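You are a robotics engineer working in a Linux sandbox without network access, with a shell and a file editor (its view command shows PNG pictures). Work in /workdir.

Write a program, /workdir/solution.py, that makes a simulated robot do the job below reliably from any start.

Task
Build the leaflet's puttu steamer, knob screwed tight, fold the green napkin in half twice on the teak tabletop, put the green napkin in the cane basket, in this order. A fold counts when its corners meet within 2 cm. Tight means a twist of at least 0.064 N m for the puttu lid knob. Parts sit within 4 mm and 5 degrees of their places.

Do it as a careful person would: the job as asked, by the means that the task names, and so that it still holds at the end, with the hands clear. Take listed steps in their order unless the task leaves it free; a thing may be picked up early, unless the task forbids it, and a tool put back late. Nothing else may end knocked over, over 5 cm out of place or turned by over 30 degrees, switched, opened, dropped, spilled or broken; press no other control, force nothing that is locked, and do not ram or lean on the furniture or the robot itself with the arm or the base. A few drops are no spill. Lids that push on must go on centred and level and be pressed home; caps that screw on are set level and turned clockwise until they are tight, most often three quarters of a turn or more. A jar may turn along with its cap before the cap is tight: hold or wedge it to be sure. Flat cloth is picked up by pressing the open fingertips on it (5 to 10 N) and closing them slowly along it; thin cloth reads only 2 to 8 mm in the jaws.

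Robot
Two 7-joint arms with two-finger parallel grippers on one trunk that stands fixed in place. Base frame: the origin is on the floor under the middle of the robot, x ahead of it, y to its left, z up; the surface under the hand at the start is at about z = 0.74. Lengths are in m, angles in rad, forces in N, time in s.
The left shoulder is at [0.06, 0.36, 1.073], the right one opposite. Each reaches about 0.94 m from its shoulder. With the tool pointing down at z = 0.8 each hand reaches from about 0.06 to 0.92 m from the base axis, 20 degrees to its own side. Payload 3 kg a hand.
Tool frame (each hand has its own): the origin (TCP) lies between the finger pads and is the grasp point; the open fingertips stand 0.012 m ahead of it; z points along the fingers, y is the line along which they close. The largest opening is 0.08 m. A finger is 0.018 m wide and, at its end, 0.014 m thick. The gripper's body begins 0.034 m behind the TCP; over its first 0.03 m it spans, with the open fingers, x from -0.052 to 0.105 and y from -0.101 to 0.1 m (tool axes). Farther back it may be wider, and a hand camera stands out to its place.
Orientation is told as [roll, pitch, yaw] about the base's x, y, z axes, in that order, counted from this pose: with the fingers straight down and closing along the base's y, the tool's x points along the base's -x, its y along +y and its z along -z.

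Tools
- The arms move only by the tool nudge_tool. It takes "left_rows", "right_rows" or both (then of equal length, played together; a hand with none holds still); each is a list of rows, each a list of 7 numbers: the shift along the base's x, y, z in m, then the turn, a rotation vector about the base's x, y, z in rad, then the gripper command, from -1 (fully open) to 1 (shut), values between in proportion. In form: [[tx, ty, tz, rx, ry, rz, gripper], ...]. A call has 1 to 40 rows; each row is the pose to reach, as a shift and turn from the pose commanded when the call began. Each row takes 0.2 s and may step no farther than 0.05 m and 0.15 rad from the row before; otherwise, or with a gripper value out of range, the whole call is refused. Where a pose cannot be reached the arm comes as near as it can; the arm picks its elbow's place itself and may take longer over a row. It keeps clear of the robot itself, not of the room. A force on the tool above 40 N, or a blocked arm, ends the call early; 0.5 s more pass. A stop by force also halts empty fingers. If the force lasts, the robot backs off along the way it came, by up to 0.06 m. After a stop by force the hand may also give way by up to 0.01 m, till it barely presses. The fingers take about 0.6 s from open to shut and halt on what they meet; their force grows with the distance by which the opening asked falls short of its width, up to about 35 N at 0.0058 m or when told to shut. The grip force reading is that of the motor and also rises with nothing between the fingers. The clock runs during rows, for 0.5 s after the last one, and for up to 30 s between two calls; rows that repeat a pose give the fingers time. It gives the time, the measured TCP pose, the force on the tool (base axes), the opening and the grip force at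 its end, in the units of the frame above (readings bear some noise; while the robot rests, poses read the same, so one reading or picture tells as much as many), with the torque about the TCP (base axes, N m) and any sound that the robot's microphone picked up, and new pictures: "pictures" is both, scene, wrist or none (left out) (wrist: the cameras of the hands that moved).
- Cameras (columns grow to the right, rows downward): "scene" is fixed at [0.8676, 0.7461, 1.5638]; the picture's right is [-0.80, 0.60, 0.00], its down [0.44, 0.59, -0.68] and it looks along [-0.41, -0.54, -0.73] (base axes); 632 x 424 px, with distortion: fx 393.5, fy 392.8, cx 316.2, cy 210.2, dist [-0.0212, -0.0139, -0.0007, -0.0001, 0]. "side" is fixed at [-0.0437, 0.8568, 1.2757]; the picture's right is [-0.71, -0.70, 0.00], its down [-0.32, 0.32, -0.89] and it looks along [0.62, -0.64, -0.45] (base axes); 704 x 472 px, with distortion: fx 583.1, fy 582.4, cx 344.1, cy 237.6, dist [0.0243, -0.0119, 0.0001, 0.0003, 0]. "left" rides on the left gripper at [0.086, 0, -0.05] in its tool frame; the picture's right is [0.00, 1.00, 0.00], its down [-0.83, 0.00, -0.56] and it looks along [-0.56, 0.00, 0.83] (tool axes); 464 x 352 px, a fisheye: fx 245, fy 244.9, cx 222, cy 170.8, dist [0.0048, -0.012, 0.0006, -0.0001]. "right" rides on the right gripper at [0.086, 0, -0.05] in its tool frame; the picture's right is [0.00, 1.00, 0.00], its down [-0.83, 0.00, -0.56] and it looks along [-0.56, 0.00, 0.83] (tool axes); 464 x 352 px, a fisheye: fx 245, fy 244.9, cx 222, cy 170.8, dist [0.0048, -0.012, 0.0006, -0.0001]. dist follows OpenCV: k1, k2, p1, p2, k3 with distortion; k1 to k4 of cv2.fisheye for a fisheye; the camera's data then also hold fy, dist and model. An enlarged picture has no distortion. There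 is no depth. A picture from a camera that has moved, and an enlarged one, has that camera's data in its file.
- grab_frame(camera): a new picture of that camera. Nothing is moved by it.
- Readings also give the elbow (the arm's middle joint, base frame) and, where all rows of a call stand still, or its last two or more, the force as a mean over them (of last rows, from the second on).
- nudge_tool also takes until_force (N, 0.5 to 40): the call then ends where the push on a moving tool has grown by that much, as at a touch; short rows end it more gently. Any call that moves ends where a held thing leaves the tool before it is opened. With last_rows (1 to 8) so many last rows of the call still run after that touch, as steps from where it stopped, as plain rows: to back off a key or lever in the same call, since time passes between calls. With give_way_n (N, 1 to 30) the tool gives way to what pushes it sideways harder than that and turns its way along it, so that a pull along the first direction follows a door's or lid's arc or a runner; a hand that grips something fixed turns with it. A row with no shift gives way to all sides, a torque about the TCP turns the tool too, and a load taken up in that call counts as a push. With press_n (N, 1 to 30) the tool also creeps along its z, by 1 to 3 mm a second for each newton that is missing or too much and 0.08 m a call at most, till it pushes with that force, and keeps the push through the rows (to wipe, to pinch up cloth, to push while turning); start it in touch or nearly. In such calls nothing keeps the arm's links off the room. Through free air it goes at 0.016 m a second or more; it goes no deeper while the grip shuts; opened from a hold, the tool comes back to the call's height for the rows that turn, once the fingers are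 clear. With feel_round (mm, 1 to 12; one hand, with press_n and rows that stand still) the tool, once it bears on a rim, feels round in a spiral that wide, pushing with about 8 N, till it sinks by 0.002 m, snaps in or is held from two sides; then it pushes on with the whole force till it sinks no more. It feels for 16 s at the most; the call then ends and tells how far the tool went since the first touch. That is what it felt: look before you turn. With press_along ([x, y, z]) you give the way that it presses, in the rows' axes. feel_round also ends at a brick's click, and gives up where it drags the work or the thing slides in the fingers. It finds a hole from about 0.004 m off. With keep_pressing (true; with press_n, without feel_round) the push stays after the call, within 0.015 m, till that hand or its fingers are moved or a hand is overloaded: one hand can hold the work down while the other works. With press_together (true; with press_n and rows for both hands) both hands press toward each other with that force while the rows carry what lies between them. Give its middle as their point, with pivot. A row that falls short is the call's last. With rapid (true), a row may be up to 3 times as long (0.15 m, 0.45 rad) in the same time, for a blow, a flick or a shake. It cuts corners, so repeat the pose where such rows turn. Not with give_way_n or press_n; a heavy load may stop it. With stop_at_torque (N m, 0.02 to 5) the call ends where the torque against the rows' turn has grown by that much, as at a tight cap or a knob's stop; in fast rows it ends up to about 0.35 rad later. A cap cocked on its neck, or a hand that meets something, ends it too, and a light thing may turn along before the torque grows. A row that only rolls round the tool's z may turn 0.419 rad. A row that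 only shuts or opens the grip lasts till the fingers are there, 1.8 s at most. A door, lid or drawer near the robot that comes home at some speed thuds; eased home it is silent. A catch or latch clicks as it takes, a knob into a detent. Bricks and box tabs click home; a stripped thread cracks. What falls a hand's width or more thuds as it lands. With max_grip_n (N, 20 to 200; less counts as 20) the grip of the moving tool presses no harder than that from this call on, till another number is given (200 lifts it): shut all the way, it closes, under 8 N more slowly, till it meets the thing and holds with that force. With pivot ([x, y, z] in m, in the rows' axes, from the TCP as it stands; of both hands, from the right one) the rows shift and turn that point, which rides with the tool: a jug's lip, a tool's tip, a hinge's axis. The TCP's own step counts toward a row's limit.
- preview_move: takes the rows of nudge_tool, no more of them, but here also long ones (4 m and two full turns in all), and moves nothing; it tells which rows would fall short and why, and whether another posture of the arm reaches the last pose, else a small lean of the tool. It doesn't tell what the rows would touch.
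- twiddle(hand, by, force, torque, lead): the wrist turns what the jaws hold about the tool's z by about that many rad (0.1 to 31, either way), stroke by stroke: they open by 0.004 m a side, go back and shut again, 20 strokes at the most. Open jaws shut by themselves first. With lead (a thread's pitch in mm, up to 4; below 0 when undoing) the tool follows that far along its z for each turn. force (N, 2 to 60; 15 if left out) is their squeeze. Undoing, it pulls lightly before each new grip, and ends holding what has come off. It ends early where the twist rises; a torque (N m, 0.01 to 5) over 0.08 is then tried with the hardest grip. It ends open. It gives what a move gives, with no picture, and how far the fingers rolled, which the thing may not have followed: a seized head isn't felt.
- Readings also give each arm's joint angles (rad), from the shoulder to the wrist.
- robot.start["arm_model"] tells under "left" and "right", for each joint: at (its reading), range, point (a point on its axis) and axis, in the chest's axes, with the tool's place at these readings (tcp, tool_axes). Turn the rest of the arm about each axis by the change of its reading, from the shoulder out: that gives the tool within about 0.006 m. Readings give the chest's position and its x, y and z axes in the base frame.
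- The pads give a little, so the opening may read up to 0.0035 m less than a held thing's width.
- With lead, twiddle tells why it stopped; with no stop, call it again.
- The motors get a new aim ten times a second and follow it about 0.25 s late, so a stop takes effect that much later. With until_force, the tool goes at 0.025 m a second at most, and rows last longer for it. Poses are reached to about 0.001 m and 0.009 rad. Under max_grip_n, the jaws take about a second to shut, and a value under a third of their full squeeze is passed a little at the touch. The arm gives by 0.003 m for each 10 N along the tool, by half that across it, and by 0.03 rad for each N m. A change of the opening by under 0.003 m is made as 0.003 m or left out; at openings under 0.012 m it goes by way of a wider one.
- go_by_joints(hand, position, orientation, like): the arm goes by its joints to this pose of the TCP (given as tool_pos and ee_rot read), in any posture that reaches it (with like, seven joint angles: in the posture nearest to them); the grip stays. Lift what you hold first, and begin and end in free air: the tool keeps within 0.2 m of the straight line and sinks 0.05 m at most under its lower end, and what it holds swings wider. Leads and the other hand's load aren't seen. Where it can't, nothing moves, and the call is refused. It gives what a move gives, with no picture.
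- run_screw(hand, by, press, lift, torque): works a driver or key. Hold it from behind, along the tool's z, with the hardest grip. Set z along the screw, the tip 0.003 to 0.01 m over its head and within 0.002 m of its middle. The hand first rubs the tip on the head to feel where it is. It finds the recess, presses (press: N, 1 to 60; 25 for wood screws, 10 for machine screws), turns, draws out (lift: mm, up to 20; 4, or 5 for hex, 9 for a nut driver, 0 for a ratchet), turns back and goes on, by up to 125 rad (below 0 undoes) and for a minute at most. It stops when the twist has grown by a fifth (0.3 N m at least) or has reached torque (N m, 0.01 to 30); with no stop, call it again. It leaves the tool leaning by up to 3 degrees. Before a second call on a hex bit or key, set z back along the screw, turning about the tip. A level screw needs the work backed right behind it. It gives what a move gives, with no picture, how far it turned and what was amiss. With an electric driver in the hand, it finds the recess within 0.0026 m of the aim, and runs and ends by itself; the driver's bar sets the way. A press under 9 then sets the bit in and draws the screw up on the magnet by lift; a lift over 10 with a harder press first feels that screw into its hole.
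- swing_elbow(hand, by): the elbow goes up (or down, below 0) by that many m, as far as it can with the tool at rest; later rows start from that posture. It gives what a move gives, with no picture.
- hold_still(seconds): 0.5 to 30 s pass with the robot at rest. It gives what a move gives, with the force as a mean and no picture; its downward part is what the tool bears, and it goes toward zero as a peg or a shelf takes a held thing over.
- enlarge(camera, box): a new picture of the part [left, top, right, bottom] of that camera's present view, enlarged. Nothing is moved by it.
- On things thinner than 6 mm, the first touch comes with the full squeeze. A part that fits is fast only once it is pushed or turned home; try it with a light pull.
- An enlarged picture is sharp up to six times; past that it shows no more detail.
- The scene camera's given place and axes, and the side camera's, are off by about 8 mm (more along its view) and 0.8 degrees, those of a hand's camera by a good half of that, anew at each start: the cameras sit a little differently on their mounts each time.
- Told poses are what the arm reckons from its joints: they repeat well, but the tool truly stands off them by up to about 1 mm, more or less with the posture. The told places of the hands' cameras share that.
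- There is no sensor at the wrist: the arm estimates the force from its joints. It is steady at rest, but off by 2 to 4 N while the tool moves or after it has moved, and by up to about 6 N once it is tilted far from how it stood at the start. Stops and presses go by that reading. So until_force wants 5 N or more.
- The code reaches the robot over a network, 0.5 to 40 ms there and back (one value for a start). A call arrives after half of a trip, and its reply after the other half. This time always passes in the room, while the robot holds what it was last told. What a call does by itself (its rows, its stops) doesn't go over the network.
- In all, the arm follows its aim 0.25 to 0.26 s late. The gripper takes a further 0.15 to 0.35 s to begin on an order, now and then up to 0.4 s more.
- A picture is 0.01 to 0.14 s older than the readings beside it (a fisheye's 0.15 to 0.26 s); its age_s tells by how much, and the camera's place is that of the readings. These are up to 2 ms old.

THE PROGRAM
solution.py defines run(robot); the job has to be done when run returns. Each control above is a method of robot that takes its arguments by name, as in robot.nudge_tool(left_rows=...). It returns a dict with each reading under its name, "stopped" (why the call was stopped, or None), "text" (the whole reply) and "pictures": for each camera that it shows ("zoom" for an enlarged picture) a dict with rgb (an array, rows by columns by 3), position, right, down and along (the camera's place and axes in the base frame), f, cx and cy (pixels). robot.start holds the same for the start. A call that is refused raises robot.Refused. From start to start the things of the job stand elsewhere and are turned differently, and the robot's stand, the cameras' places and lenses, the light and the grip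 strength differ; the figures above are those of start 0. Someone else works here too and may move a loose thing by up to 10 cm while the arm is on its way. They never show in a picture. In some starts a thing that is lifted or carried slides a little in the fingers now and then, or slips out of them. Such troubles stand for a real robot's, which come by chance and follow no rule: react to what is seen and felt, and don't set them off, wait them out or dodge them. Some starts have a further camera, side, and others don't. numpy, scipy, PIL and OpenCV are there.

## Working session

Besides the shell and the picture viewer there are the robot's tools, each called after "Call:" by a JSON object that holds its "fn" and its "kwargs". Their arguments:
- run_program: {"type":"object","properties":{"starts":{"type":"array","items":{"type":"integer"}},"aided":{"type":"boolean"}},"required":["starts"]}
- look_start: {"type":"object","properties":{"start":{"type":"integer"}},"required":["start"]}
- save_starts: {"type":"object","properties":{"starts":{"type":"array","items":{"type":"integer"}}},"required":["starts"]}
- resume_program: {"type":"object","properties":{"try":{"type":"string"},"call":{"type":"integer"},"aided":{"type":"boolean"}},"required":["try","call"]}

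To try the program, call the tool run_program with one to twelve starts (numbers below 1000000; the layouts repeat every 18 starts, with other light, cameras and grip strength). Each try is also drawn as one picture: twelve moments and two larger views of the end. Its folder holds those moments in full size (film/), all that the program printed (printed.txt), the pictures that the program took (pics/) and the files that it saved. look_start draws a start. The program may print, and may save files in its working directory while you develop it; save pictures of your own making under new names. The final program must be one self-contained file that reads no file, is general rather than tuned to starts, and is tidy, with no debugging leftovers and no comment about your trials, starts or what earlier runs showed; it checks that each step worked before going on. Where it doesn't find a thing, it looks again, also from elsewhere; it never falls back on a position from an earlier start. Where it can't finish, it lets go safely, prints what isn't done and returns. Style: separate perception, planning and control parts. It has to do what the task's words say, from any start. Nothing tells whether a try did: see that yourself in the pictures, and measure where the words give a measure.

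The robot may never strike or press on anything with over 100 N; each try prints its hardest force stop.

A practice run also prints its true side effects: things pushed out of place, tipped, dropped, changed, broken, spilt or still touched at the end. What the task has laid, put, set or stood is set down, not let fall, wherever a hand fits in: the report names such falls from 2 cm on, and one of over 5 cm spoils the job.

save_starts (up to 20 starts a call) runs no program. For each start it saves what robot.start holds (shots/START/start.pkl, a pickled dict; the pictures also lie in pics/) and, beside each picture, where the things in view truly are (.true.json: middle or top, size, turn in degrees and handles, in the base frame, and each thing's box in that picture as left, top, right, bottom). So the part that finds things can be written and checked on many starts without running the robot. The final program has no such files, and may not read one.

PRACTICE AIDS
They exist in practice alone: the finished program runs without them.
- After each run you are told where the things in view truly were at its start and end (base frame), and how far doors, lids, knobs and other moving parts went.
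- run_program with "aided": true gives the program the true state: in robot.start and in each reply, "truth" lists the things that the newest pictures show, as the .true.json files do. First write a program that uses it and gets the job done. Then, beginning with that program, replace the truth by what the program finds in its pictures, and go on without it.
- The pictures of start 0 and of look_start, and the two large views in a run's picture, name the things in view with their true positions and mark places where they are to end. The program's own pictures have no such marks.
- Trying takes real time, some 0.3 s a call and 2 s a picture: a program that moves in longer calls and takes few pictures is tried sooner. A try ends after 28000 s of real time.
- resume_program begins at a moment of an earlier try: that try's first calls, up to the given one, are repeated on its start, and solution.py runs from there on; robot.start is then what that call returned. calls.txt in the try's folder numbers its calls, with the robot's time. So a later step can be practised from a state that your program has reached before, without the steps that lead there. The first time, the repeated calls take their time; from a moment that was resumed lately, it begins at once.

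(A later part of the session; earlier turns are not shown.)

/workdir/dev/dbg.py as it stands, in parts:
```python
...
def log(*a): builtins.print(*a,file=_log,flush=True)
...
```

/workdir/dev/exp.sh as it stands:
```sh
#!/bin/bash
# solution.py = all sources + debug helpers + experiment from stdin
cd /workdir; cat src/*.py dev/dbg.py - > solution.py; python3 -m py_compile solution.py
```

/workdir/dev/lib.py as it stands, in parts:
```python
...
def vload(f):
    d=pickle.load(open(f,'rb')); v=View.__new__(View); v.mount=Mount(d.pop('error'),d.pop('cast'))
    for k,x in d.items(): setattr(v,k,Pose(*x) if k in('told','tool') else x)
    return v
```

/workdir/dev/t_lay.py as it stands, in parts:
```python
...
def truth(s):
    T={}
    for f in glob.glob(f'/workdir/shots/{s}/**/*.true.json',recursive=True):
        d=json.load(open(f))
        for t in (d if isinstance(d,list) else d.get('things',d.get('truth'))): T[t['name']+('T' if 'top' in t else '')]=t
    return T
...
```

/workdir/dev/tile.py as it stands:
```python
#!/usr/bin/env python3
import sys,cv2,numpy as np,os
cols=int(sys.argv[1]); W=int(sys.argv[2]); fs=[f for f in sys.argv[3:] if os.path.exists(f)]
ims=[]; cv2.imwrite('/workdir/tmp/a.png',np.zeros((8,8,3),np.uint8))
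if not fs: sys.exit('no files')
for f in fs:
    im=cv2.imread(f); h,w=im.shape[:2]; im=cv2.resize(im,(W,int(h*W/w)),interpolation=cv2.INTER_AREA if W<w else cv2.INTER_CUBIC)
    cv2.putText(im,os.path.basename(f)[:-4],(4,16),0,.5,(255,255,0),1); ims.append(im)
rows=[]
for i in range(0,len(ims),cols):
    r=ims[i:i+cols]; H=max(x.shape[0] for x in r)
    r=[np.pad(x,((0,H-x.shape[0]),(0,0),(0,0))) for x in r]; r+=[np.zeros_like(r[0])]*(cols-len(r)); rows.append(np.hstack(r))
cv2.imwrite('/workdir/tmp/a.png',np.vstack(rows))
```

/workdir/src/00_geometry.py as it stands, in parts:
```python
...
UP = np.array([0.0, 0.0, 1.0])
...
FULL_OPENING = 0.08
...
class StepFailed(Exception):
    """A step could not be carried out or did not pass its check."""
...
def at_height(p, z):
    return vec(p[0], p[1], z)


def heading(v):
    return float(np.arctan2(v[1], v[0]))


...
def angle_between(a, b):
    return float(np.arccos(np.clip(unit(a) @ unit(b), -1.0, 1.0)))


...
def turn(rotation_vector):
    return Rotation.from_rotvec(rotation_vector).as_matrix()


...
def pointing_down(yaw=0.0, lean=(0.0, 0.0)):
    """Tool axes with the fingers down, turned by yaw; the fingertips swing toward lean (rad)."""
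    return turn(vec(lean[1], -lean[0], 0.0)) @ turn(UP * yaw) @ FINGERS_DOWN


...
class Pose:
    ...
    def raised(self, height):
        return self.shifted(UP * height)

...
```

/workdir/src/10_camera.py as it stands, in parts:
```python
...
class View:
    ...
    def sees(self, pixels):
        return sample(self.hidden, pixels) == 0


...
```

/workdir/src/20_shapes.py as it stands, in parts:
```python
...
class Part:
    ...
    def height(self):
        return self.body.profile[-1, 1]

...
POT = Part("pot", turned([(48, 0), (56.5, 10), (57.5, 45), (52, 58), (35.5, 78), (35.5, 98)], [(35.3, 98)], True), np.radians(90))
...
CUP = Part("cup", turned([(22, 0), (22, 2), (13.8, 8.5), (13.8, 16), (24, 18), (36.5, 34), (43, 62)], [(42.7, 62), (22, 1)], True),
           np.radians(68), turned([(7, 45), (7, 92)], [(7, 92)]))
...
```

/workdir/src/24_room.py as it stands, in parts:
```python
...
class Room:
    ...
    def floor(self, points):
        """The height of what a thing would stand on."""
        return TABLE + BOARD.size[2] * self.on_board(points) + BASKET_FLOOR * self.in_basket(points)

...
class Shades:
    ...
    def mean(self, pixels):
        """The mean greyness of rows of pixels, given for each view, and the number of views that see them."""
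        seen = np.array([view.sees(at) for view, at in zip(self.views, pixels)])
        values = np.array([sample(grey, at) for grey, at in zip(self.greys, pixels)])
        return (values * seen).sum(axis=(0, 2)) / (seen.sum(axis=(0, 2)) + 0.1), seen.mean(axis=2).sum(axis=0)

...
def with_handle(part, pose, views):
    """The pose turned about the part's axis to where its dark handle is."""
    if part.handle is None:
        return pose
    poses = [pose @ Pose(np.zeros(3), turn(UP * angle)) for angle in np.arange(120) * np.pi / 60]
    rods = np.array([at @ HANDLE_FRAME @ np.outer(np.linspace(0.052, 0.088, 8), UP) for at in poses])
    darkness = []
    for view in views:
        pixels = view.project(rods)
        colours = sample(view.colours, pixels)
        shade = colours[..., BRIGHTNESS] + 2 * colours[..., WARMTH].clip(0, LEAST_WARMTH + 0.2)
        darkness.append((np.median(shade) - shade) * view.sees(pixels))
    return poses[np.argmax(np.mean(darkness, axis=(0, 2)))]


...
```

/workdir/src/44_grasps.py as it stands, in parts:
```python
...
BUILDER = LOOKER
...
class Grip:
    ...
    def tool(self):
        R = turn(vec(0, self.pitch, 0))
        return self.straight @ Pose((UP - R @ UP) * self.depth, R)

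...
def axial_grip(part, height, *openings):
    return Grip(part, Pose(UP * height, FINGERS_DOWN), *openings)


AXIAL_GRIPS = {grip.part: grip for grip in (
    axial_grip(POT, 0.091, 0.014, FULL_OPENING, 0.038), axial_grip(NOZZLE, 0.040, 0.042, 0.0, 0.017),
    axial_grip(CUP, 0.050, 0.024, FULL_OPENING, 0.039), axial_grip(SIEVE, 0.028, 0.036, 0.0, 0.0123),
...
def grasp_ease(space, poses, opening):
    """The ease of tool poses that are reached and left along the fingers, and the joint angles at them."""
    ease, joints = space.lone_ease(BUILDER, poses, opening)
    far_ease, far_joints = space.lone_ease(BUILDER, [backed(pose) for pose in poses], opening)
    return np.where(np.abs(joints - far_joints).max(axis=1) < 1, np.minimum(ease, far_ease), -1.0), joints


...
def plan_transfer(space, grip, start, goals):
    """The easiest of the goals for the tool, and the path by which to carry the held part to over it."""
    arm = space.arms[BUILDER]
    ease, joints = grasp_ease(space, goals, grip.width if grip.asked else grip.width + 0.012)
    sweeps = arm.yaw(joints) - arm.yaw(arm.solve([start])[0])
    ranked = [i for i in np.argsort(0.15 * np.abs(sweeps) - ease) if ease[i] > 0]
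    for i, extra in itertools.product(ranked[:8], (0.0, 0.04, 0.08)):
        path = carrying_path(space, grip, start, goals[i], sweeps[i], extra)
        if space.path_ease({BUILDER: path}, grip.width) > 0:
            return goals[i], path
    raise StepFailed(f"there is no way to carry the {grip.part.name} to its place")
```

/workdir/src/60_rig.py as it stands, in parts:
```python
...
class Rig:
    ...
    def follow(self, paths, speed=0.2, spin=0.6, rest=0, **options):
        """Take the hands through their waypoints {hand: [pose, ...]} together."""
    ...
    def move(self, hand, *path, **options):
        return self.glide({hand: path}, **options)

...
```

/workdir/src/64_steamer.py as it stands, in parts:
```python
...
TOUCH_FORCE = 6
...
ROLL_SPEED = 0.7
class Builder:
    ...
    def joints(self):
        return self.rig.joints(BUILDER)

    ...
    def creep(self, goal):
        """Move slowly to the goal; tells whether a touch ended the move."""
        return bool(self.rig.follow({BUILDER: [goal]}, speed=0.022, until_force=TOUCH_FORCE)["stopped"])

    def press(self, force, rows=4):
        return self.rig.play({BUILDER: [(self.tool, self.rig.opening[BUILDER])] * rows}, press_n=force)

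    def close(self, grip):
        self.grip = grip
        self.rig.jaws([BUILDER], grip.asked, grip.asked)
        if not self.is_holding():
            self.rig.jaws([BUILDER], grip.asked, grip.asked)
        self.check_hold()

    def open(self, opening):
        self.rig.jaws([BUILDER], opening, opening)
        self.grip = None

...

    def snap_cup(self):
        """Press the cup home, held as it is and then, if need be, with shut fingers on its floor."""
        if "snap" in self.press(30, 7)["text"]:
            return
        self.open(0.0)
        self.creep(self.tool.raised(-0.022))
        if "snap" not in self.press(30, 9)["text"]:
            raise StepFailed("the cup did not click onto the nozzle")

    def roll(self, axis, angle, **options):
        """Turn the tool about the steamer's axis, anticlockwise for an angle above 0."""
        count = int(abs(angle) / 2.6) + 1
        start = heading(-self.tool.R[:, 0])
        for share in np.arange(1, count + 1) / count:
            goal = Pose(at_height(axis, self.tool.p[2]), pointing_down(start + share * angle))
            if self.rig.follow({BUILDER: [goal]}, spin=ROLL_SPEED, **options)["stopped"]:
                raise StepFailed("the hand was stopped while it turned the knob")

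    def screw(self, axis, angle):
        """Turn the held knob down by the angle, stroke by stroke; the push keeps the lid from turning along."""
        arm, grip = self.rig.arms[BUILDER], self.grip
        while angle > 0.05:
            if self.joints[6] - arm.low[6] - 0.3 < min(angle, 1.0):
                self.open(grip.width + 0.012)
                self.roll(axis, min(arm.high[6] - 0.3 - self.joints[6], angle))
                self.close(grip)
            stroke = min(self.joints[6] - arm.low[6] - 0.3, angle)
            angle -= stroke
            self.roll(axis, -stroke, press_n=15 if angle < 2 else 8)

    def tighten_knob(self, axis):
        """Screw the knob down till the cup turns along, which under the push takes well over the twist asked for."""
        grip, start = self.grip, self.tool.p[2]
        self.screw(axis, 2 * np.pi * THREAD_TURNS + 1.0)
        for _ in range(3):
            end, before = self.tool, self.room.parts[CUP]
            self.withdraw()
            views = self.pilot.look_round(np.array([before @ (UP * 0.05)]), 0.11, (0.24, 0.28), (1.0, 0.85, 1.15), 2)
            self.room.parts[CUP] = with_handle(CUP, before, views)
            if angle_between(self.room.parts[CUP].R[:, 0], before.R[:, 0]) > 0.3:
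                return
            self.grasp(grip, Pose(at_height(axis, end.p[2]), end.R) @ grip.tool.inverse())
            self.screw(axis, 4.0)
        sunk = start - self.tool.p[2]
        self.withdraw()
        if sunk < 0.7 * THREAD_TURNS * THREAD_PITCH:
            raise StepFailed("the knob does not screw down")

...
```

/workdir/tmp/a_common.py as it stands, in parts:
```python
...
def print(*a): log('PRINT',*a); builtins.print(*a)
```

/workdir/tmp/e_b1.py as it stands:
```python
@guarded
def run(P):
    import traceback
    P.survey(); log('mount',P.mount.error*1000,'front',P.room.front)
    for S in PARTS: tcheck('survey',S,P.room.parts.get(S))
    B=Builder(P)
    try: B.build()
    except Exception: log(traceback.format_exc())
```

```bash
cd /workdir && for s in 8 13 17 46; do echo == $s; grep -v "^   survey\|stopped in row.*changed by\|close pot\|  on " runs/043_start$s/log.txt | grep -v "sieve\|cup pitch 0.0\|inspect.*pot" | cut -c1-170 | head -48; done
```

```text
== 8
mount [  1.6391  -1.7713  -7.8398   1.4018 -11.1967  -5.7293] front 0.33999999999999997
PRINT Building the steamer: the pot is not in the fingers.
PRINT Building the steamer: the pot is not in the fingers.
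   lower pot h 2.2 dxy [0.3 0.5] w 0.0388 F [-3.1 -1.5  6.7]
   held pot err [0.4 0.1 2.2] tilt 0/0 true [0.6, 0.758, 0.789] 171.0
PRINT Building the steamer: the pot is not in the fingers.
   lower pot h 2.0 dxy [0.9 0.5] w 0.0392 F [-3.  -1.2  7.2]
   held pot err [0.1 2.1 2. ] tilt 0/0 true [0.601, 0.756, 0.789] 175.0
   inspect v12-13 #119 t193.3 nozzle err [-0.2  2.  -1.6] tilt 17/17 true [0.406, 0.358, 0.77] -66.0
   close nozzle pitch 0.0 0.0172 0.017
   lower nozzle h -2.2 dxy [-0.1 -0.1] w 0.0172 F [-1.2 -2.2  4.3]
   held nozzle err [-1.1  0.5 -2.2] tilt 0/0 true [0.471, 0.427, 0.772] -9.0
   inspect v14-15 #142 t224.0 nozzle err [ 0.6  2.1 -1. ] tilt 0/0 true [0.471, 0.427, 0.772] -9.0
   close nozzle pitch 0.0 0.0172 0.017
   close nozzle pitch 0.0 0.0172 0.017
   lower nozzle h -0.2 dxy [ 0.5 -0.3] w 0.0172 F [ 0.9 -0.1  4.8]
   held nozzle err [-0.1 -0.2 -0.2] tilt 0/0 true [0.602, 0.758, 0.853] -8.0
ADDED nozzle #163 t 254.4 real 327 foot [0.6013 0.7581 0.74  ]
   inspect v16-17 #169 t260.9 cup err [-1.   2.1 -1.3] tilt 65/65 true [0.448, 0.68, 0.764] 42.0
   lower cup h -0.3 dxy [-0.6 -0. ] w 0.0044 F [-2.4  4.   5.4]
   held cup err [ 0.9  0.1 -1.6] tilt 0/2 true [0.455, 0.474, 0.782] -75.0
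   inspect v18-19 #193 t297.2 cup err [-0.9  2.2 -1.7] tilt 1/0 true [0.456, 0.473, 0.781] -76.0
   lower cup h 0.9 dxy [0.5 0.3] w 0.0384 F [-0.7 -0.3  6.1]
   held cup err [0.2 0.8 0.8] tilt 0/0 true [0.608, 0.734, 0.889] -76.0
  #212 t=338.9 nudge_tool heard: snap
  #213 t=339.8 nudge_tool stopped in row 1 (left hand): the force on the tool passed its limit at 40 N (the readings are from after the stop); the commanded pose is now t
ADDED cup #216 t 343.4 real 452 foot [0.6013 0.7581 0.74  ]
   inspect v24-25 #273 t415.6 cup err [ 0.4  2.6 -1.5] tilt 3/0 true [0.608, 0.734, 0.888] -76.0
   inspect v28-29 #325 t491.2 cup err [-0.3  1.1 -1.4] tilt 3/0 true [0.609, 0.735, 0.888] -75.0
   inspect v32-33 #374 t566.5 cup err [ 0.8  2.6 -2.1] tilt 2/0 true [0.609, 0.735, 0.888] -76.0
   inspect v36-37 #425 t643.5 cup err [ 1.   3.2 -1.1] tilt 3/0 true [0.609, 0.735, 0.888] -76.0
Traceback (most recent call last):
  File "solution.py", line 2367, in run
    try: B.build()
         ~~~~~~~^^
  File "solution.py", line 2126, in build
    self.stand_pot() if part is POT else self.add(part)
                                         ~~~~~~~~^^^^^^
  File "solution.py", line 2354, in add
    _add(B,S); B.pilot.picture(); log('ADDED',S.name,'#%d'%B.rig.ncall,'t',B.rig.readings['time'],'real %.0f'%(time.time()-T0),'foot',B.foot); tlog('on',*[x for x in B.st
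    ~~~~^^^^^
  File "solution.py", line 2090, in add
    goal = self.carry([Pose(goals[0].p, self.last_setting.R)] if part is KNOB else goals)
  File "solution.py", line 1963, in carry
    goal, path = plan_transfer(self.pilot.space([part]), self.grip, self.tool, goals)
                 ~~~~~~~~~~~~~^^^^^^^^^^^^^^^^^^^^^^^^^^^^^^^^^^^^^^^^^^^^^^^^^^^^^^^
  File "solution.py", line 1304, in plan_transfer
    raise StepFailed(f"there is no way to carry the {grip.part.name} to its place")
== 13
mount [ 2.4089 -1.1288  3.9457  2.0259  1.9452  0.3775] front 0.29000000000000004
   lower pot h 1.6 dxy [0.2 0.4] w 0.0381 F [ 2.7 -0.8  4.7]
   held pot err [-0.6 -0.4  1.6] tilt 0/0 true [0.511, 0.771, 0.789] 16.0
   inspect v6-7 #56 t99.2 nozzle err [-1.  -1.1 -1. ] tilt 0/0 true [0.346, 0.318, 0.772] -48.0
   close nozzle pitch -0.3 0.0173 0.017
   lower nozzle h -0.5 dxy [0.1 0.3] w 0.0173 F [ 3.3 -0.6  4.2]
   held nozzle err [-1.9  0.4 -0.5] tilt 0/0 true [0.472, 0.36, 0.772] -63.0
   inspect v8-9 #78 t125.2 nozzle err [-1.6 -1.1 -1.2] tilt 0/0 true [0.472, 0.36, 0.772] -62.0
   close nozzle pitch 0.0 0.017 0.017
   close nozzle pitch 0.0 0.017 0.017
   lower nozzle h -0.1 dxy [1.1 0.8] w 0.017 F [-0.7 -3.   4.7]
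   held nozzle err [-0.3  0.6 -0.1] tilt 0/0 true [0.512, 0.771, 0.853] -62.0
ADDED nozzle #101 t 157.4 real 204 foot [0.5106 0.7708 0.74  ]
   inspect v10-11 #107 t164.1 cup err [-19.2 -42.8  -1.9] tilt 3/0 true [0.325, 0.561, 0.781] 98.0
   lower cup h -2.5 dxy [-0.   0.1] w 0.0041 F [ 1.4 -1.5  4.6]
   held cup err [-11.4 -41.1  -5.5] tilt 0/4 true [0.454, 0.474, 0.784] 110.0
   inspect v12-13 #129 t194.8 cup err [-1.7 -1.8 -0.5] tilt 2/0 true [0.454, 0.477, 0.781] 110.0
   lower cup h 1.7 dxy [0.3 0.1] w 0.0408 F [-0.6 -1.   4.9]
   held cup err [-1.5 -0.5  1.7] tilt 0/0 true [0.506, 0.795, 0.889] 104.0
  #147 t=232.3 nudge_tool heard: snap
ADDED cup #151 t 236.2 real 316 foot [0.5106 0.7708 0.74  ]
   inspect v16-17 #187 t280.0 cup err [-2.3 -1.3 -1.1] tilt 2/0 true [0.506, 0.794, 0.888] 104.0
   inspect v20-21 #235 t356.7 cup err [-1.2 -3.3 -2.2] tilt 2/0 true [0.505, 0.793, 0.888] 104.0
   inspect v24-25 #285 t430.9 cup err [-3.3 -1.7 -1.6] tilt 2/0 true [0.506, 0.792, 0.888] 103.0
   inspect v28-29 #332 t500.6 cup err [-1.3 -2.9 -2.1] tilt 3/0 true [0.505, 0.79, 0.888] 103.0
   inspect v32-33 #381 t573.9 cup err [-0.3 -2.1 -2.6] tilt 1/0 true [0.505, 0.79, 0.888] 103.0
   inspect v36-37 #429 t646.6 cup err [-1.6 -0.8  0.5] tilt 3/0 true [0.504, 0.788, 0.888] 104.0
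   inspect v40-41 #476 t721.6 cup err [-1.3 -0.8  0.9] tilt 3/0 true [0.504, 0.787, 0.888] 103.0
Traceback (most recent call last):
  File "solution.py", line 2367, in run
    try: B.build()
         ~~~~~~~^^
  File "solution.py", line 2126, in build
    self.stand_pot() if part is POT else self.add(part)
                                         ~~~~~~~~^^^^^^
  File "solution.py", line 2354, in add
    _add(B,S); B.pilot.picture(); log('ADDED',S.name,'#%d'%B.rig.ncall,'t',B.rig.readings['time'],'real %.0f'%(time.time()-T0),'foot',B.foot); tlog('on',*[x for x in B.st
    ~~~~^^^^^
  File "solution.py", line 2090, in add
    goal = self.carry([Pose(goals[0].p, self.last_setting.R)] if part is KNOB else goals)
  File "solution.py", line 1963, in carry
    goal, path = plan_transfer(self.pilot.space([part]), self.grip, self.tool, goals)
                 ~~~~~~~~~~~~~^^^^^^^^^^^^^^^^^^^^^^^^^^^^^^^^^^^^^^^^^^^^^^^^^^^^^^^
  File "solution.py", line 1304, in plan_transfer
    raise StepFailed(f"there is no way to carry the {grip.part.name} to its place")

end t 773.8 real 975
== 17
mount [-1.9578  3.2419  5.1608 -0.5508  5.1525 -3.9495] front 0.24200000000000002
PRINT Building the steamer: the pot is not in the fingers.
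   lower pot h 2.9 dxy [0.1 1. ] w 0.0377 F [-3.5 -0.5  6.4]
   held pot err [ 2.2 -3.   1.9] tilt 1/1 true [0.34, 0.834, 0.79] 99.0
PRINT Building the steamer: the pot is not in the fingers.
PRINT Building the steamer: the pot is not in the fingers.
PRINT Building the steamer: the pot is not in the fingers.
   lower pot h 1.9 dxy [0.1 0.7] w 0.0374 F [-2.1 -0.5  4.4]
   held pot err [0.1 0.3 1.9] tilt 0/0 true [0.342, 0.831, 0.789] 96.0
   inspect v14-15 #145 t245.1 nozzle err [ 1.5 -2.5  0.8] tilt 16/16 true [0.317, 0.36, 0.769] 177.0
   close nozzle pitch -0.3 0.0174 0.017
   lower nozzle h 0.6 dxy [-0.4 -0. ] w 0.0174 F [-3.1  0.   7.8]
   held nozzle err [1.6 0.4 0.6] tilt 0/0 true [0.45, 0.45, 0.772] -138.0
   inspect v16-17 #168 t273.1 nozzle err [ 1.9 -2.6  0.5] tilt 1/0 true [0.45, 0.45, 0.772] -138.0
   close nozzle pitch 0.0 0.0172 0.017
   close nozzle pitch 0.0 0.0172 0.017
   lower nozzle h 0.9 dxy [-0.3  0.1] w 0.0172 F [-3.5 -1.3  5.1]
   held nozzle err [-0.4 -0.1  0.9] tilt 0/0 true [0.343, 0.831, 0.853] -137.0
ADDED nozzle #191 t 305.4 real 392 foot [0.3428 0.8308 0.74  ]
   inspect v18-19 #197 t312.0 cup err [ 1.4 -1.4  0.4] tilt 65/65 true [0.392, 0.681, 0.764] 27.0
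   close cup pitch 0.6 0.0047 0.003
   lower cup h -2.0 dxy [-0.1  0.3] w 0.0047 F [-3.  -4.   6.1]
   held cup err [ 1.1  1.  -4. ] tilt 0/2 true [0.403, 0.591, 0.783] 58.0
   inspect v20-21 #222 t349.2 cup err [ 0.8 -1.1  0.5] tilt 2/0 true [0.404, 0.592, 0.781] 58.0
   lower cup h 0.7 dxy [0.  0.4] w 0.0391 F [-3.9 -1.4  3.4]
   held cup err [ 1.2 -0.6  0.8] tilt 0/0 true [0.354, 0.853, 0.889] 62.0
  #240 t=393.9 nudge_tool heard: snap
ADDED cup #244 t 397.8 real 512 foot [0.3428 0.8308 0.74  ]
   inspect v26-27 #303 t475.2 cup err [ 1.1 -1.4  1.3] tilt 1/0 true [0.355, 0.853, 0.888] 62.0
   inspect v30-31 #350 t548.6 cup err [ 1.6 -1.6  1.1] tilt 3/0 true [0.355, 0.852, 0.888] 62.0
   inspect v34-35 #398 t624.3 cup err [ 2.5 -2.2  1.2] tilt 3/0 true [0.357, 0.851, 0.888] 62.0
   inspect v38-39 #450 t708.8 lid err [ 1.1 -1.8  0.1] tilt 1/0 true [0.555, 0.597, 0.77] 130.0
   close lid pitch 0.0 0.0146 0.0145
   close lid pitch 0.0 0.0146 0.0145
   lower lid h 1.4 dxy [-0.4  0.3] w 0.0146 F [-3.4 -2.3  6.5]
   held lid err [-1.1  0.   1.4] tilt 0/0 true [0.349, 0.827, 0.933] 129.0
ADDED lid #473 t 740.2 real 952 foot [0.3483 0.8267 0.74  ]
   inspect v40-41 #479 t747.3 knob err [ 2.4 -1.8  2. ] tilt 1/0 true [0.281, 0.462, 0.759] -101.0
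   close knob pitch 0.4 0.0226 0.0224
   lower knob h 1.1 dxy [-0.7 -0.2] w 0.0226 F [-2.4  0.   7.7]
   held knob err [1.3 1.2 0.6] tilt 0/1 true [0.44, 0.509, 0.76] -102.0
   inspect v42-43 #501 t781.0 knob err [ 2.1  0.6 -0.1] tilt 6/0 true [0.44, 0.509, 0.759] -102.0
   close knob pitch 0.0 0.0224 0.0224
   close knob pitch 0.0 0.0226 0.0224
   lower knob h -0.9 dxy [-0.2  0.1] w 0.0226 F [-3.5 -1.8  4.9]
   held knob err [-0.9  0.8 -1.4] tilt 0/0 true [0.349, 0.826, 0.956] -178.0
   close knob pitch 0.0 0.0231 0.0224
   close knob pitch 0.0 0.0231 0.0224
== 46
mount [ 0.8505  0.7649  5.8942  1.5453  1.0569 -2.3885] front 0.29000000000000004
PRINT Building the steamer: the pot is not in the fingers.
PRINT Building the steamer: the pot is not in the fingers.
PRINT Building the steamer: the pot is not in the fingers.
PRINT Building the steamer: the pot is not in the fingers.
   lower pot h 1.8 dxy [-0.2  0.8] w 0.0387 F [-0.7  0.4  7. ]
   held pot err [-0.6 -0.5  1.8] tilt 1/0 true [0.39, 0.871, 0.789] 128.0
  #102 t=173.1 nudge_tool stopped in row 1 (left hand): the force on the tool passed its limit at 40 N (the readings are from after the stop); the commanded pose is now t
  #108 t=182.7 nudge_tool stopped in row 1 (left hand): the force on the tool passed its limit at 40 N (the readings are from after the stop); the commanded pose is now t
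   inspect v14-15 #118 t195.9 nozzle err [-0.6  0.1  2. ] tilt 1/0 true [0.353, 0.476, 0.772] 92.0
   close nozzle pitch 0.0 0.0174 0.017
   close nozzle pitch 0.0 0.0174 0.017
   lower nozzle h 0.4 dxy [ 0.  -0.1] w 0.0172 F [ 0.6 -0.1  5.3]
   held nozzle err [0.5 0.1 0.4] tilt 0/0 true [0.389, 0.872, 0.853] 112.0
ADDED nozzle #141 t 230.6 real 307 foot [0.3894 0.8722 0.74  ]
   inspect v16-17 #147 t236.9 cup err [0.1 0.3 1.7] tilt 1/0 true [0.414, 0.642, 0.781] -179.0
   lower cup h 0.6 dxy [-0.4  0.4] w 0.0394 F [-0.2 -2.7  6.5]
   held cup err [-0.5 -0.4  0.6] tilt 0/0 true [0.365, 0.873, 0.889] 178.0
  #165 t=275.8 nudge_tool heard: snap
ADDED cup #169 t 280.1 real 380 foot [0.3894 0.8722 0.74  ]
   inspect v20-21 #206 t327.8 cup err [0.  0.6 1.5] tilt 4/0 true [0.365, 0.873, 0.888] 178.0
   inspect v24-25 #256 t403.6 cup err [ 2.4  0.5 -0.4] tilt 0/0 true [0.364, 0.872, 0.888] 178.0
   inspect v28-29 #304 t476.5 cup err [ 1.6  0.9 -0.3] tilt 4/0 true [0.365, 0.872, 0.888] 178.0
   inspect v32-33 #357 t557.0 lid err [1.1 1.6 1.3] tilt 1/0 true [0.557, 0.639, 0.77] 67.0
   close lid pitch 0.0 0.0147 0.0145
   close lid pitch 0.0 0.0147 0.0145
   lower lid h 0.8 dxy [0.4 0. ] w 0.0145 F [-1.1 -2.   5.9]
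   held lid err [-0.5 -0.3  0.8] tilt 0/0 true [0.391, 0.875, 0.933] 68.0
ADDED lid #379 t 588.2 real 786 foot [0.3901 0.8746 0.74  ]
   inspect v34-35 #386 t595.9 knob err [-1.2  3.   1.1] tilt 5/0 true [0.36, 0.577, 0.759] 91.0
   close knob pitch 0.0 0.0224 0.0224
   close knob pitch 0.0 0.0222 0.0224
   lower knob h -0.5 dxy [ 0.1 -0.1] w 0.0222 F [ 0.1 -0.8  6.5]
   held knob err [ 0.2 -0.5 -1. ] tilt 0/0 true [0.39, 0.875, 0.956] 135.0
   close knob pitch 0.0 0.0227 0.0224
   close knob pitch 0.0 0.0222 0.0224
   close knob pitch 0.0 0.022 0.0224
   close knob pitch 0.0 0.0216 0.0224
   screw 19.8 sunk 17.7 yaws [135.0, 69.0, 178.0] [84.0, 18.0, 127.0] T [0.0, 0.08, 0.13]
ADDED knob #437 t 708.4 real 973 foot [0.3901 0.8746 0.74  ]
end t 708.4 real 973
```

```bash
cd /workdir && cat dev/lib.py | head -50; python3 - <<'E'
import sys; sys.path.insert(0,'dev')
from lib import *
a=[vload('runs/043_start13/v%02d.vw'%i) for i in (10,11)]
for i,v in enumerate(a):
    v=v[0] if isinstance(v,tuple) else v
    cv2.imwrite('tmp/h%d.png'%i,v.rgb[:,:,::-1])
E
python3 dev/tile.py 2 500 tmp/h0.png tmp/h1.png
```

```text
import glob,os,pickle,json,time,sys
exec(''.join(open(f).read() for f in sorted(glob.glob('/workdir/src/*.py'))))
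np.set_printoptions(precision=4,suppress=True,linewidth=170)
def start(s): return pickle.load(open(f'/workdir/shots/{s}/start.pkl','rb'))
class FakeRobot:
    Refused=Exception
    def __init__(s,n): s.start=start(n)
def load(f,mount=None):
    p=pickle.load(open(f,'rb')); v=View(p,Pose(*p['tool']),p.get('opening',.08),mount or Mount()); v.truth={t['name']+('T' if 'top' in t else ''):t for t in p.get('truth') or []}; return v
NAMES={POT:'puttu pot',NOZZLE:'steam nozzle',CUP:'puttu cup',SIEVE:'sieve disc',LID:'puttu cup lid',KNOB:'puttu lid knob'}
def middle(part,pose): return pose@vec(.0245*(part is CUP),0,part.height/2)
def draw(v,poses,k=2):
    im=cv2.resize(v.rgb[:,:,::-1],None,fx=k,fy=k,interpolation=cv2.INTER_CUBIC)
    for m,q in poses.items():
        e=Edges(m,q,v,.001)
        for u,a in zip(v.project(q@e.points),e.agreement): cv2.circle(im,tuple(np.round((u+.5)*k-.5).astype(int)),1,(0,int(255*a),int(255*(1-a))),-1)
    return im
def vload(f):
    d=pickle.load(open(f,'rb')); v=View.__new__(View); v.mount=Mount(d.pop('error'),d.pop('cast'))
    for k,x in d.items(): setattr(v,k,Pose(*x) if k in('told','tool') else x)
    return v
```

View /workdir/tmp/a.png

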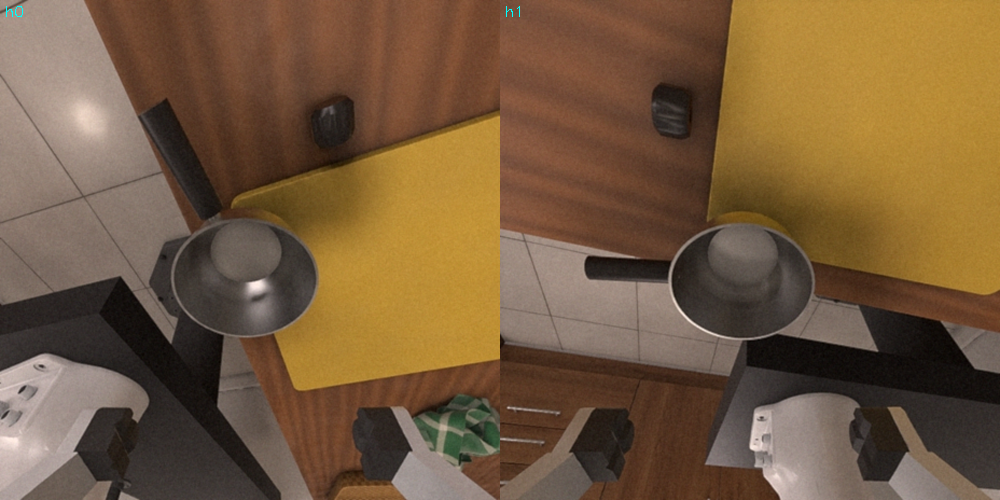

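```bash
cd /workdir && python3 - <<'E'
s=open('src/24_room.py').read()
s=s.replace('''        darkness.append((np.median(shade) - shade) * view.sees(pixels))
    return poses[np.argmax(np.mean(darkness, axis=(0, 2)))]
''','''        darkness.append(((np.median(shade) - shade) * view.sees(pixels)).mean(axis=1))
    ridge = darkness - np.maximum(np.roll(darkness, 5, axis=1), np.roll(darkness, -5, axis=1))
    return poses[np.argmax((darkness + 3 * ridge.clip(0)).mean(axis=0))]
''').replace('''turned about the part's axis to where its dark handle is."""''','''turned about the part's axis to where its handle is, a dark bar between lighter things."""''')
open('src/24_room.py','w').write(s)
s=open('src/44_grasps.py').read()
s=s.replace("axial_grip(POT, 0.091, 0.014, FULL_OPENING, 0.038)","axial_grip(POT, 0.096, 0.018, FULL_OPENING, 0.038)")
s=s.replace("grasp_ease(space, goals, grip.width if grip.asked else grip.width + 0.012)","grasp_ease(space, goals, grip.width)")
open('src/44_grasps.py','w').write(s)
s=open('src/64_steamer.py').read()
i=s.index('    def snap_cup'); j=s.index('    def tighten_knob')
s=s[:i]+'''    def snap_cup(self):
        """Press the cup home, held as it is and then, if need be, with shut fingers on its floor."""
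        snapped = "snap" in self.press(30, 7)["text"]
        if not snapped:
            self.press(TOUCH_FORCE)
            self.open(0.0)
            self.creep(self.tool.raised(-0.022))
            snapped = "snap" in self.press(30, 9)["text"]
        self.press(TOUCH_FORCE)
        if not snapped:
            raise StepFailed("the cup did not click onto the nozzle")

    def roll(self, point, angle, push=None):
        """Turn the tool at a point of the steamer's axis, anticlockwise for an angle above 0; pushing, it keeps its own height."""
        count = int(abs(angle) / 2.6) + 1
        start = heading(-self.tool.R[:, 0])
        for share in np.arange(1, count + 1) / count:
            axes = pointing_down(start + share * angle)
            if push is None:
                self.rig.move(BUILDER, Pose(point, axes), within=0.0012, spin=ROLL_SPEED)
            elif self.rig.follow({BUILDER: [Pose(at_height(point, self.tool.p[2]), axes)]}, spin=ROLL_SPEED, press_n=push)["stopped"]:
                raise StepFailed("the hand was stopped while it turned the knob")

    def screw(self, axis, angle):
        """Turn the held knob down by the angle, stroke by stroke; the push keeps the lid from turning along."""
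        arm, grip = self.rig.arms[BUILDER], self.grip
        while angle > 0.05:
            if self.joints[6] - arm.low[6] - 0.3 < min(angle, 1.0):
                point = at_height(axis, self.tool.p[2])
                self.open(grip.width + 0.012)
                self.rig.move(BUILDER, self.tool.raised(0.003))
                self.roll(point, min(arm.high[6] - 0.3 - self.joints[6], angle))
                self.close(grip)
            stroke = min(self.joints[6] - arm.low[6] - 0.3, angle)
            angle -= stroke
            self.roll(axis, -stroke, 15 if angle < 2 else 8)

'''+s[j:]
open('src/64_steamer.py','w').write(s)
E
cat > dev/t_handle.py <<'E'
import sys; sys.path.insert(0,'dev')
from lib import *
import re
for d in sorted(glob.glob('runs/%s_start*'%sys.argv[1])):
    out=[]
    for m in re.finditer(r'inspect v(\d+)-(\d+).* cup err',open(d+'/log.txt').read()):
        V=[vload(d+'/v%02d.vw'%i) for i in range(int(m[1]),int(m[2])+1)]; t=V[-1].truth['puttu cup']
        if t['tilt']>5: continue
        R=turn(UP*np.radians(t['yaw'])); q=Pose(np.array(t['centre'])-R@[.0245,0,.031],R)
        out.append(round(np.degrees(angle_between(with_handle(CUP,q,V).R[:,0],q.R[:,0]))))
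    print(d,out)
E
python3 dev/t_handle.py 043; cat dev/t_asm.py | head -30
```

```text
runs/043_start12 []
runs/043_start13 [0, 0, 0, 0, 0, 0, 0, 0, 0]
runs/043_start17 [6, 6, 6, 6]
runs/043_start46 [3, 3, 0, 0]
runs/043_start5 [3, 0, 0, 0]
runs/043_start8 [3, 3, 3, 3, 3]
exec(open('/workdir/dev/lib.py').read())
for d in sorted(glob.glob('runs/027_*'))[int(sys.argv[1])::int(sys.argv[2])]:
    t0=time.time(); M=Mount(); o=load(d+'/over.pkl',M); V=[load(d+'/s%d.pkl'%i,M) for i in range(3)]; T=V[-1].truth; M.cast=colour_cast(o)
    R=find_room(o); R.board=fit({BOARD:R.board},[o]+V,(.012,.008,.005,.003,.002,.0015),mount=M)[BOARD]; R=replace(find_room(o),board=R.board)
    for P in (POT,LID,NOZZLE,CUP,SIEVE,KNOB):
        q=find_part(P,V,R)
        if q: R.parts[P]=q
    F=R.parts=fit({BOARD:R.board,**R.parts},V+[o],FINE,mount=M); R.board=F.pop(BOARD); R.napkin=rough_napkin(o)
    print(d[-2:],'%.0fs'%(time.time()-t0),' | '.join('%s %s t%d/%d'%(P.name,np.round(1000*(middle(P,F[P])-T[NAMES[P]]['centre'])).astype(int),np.degrees(angle_between(F[P].axis,UP)),T[NAMES[P]]['tilt']) if P in F else P.name+' NONE' for P in PARTS),flush=True)
    pickle.dump({'front':R.front,'ends':R.ends,'napkin':R.napkin,**{k:(getattr(R,k).p,getattr(R,k).R) for k in('board','basket','leaflet')},'parts':{P.name:(q.p,q.R) for P,q in F.items()}},open('tmp/room%s.pkl'%d[-2:],'wb'))
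```

```bash
cd /workdir && cat tmp/a_common.py tmp/e_b1.py | dev/exp.sh
```

```text
(no output)
```

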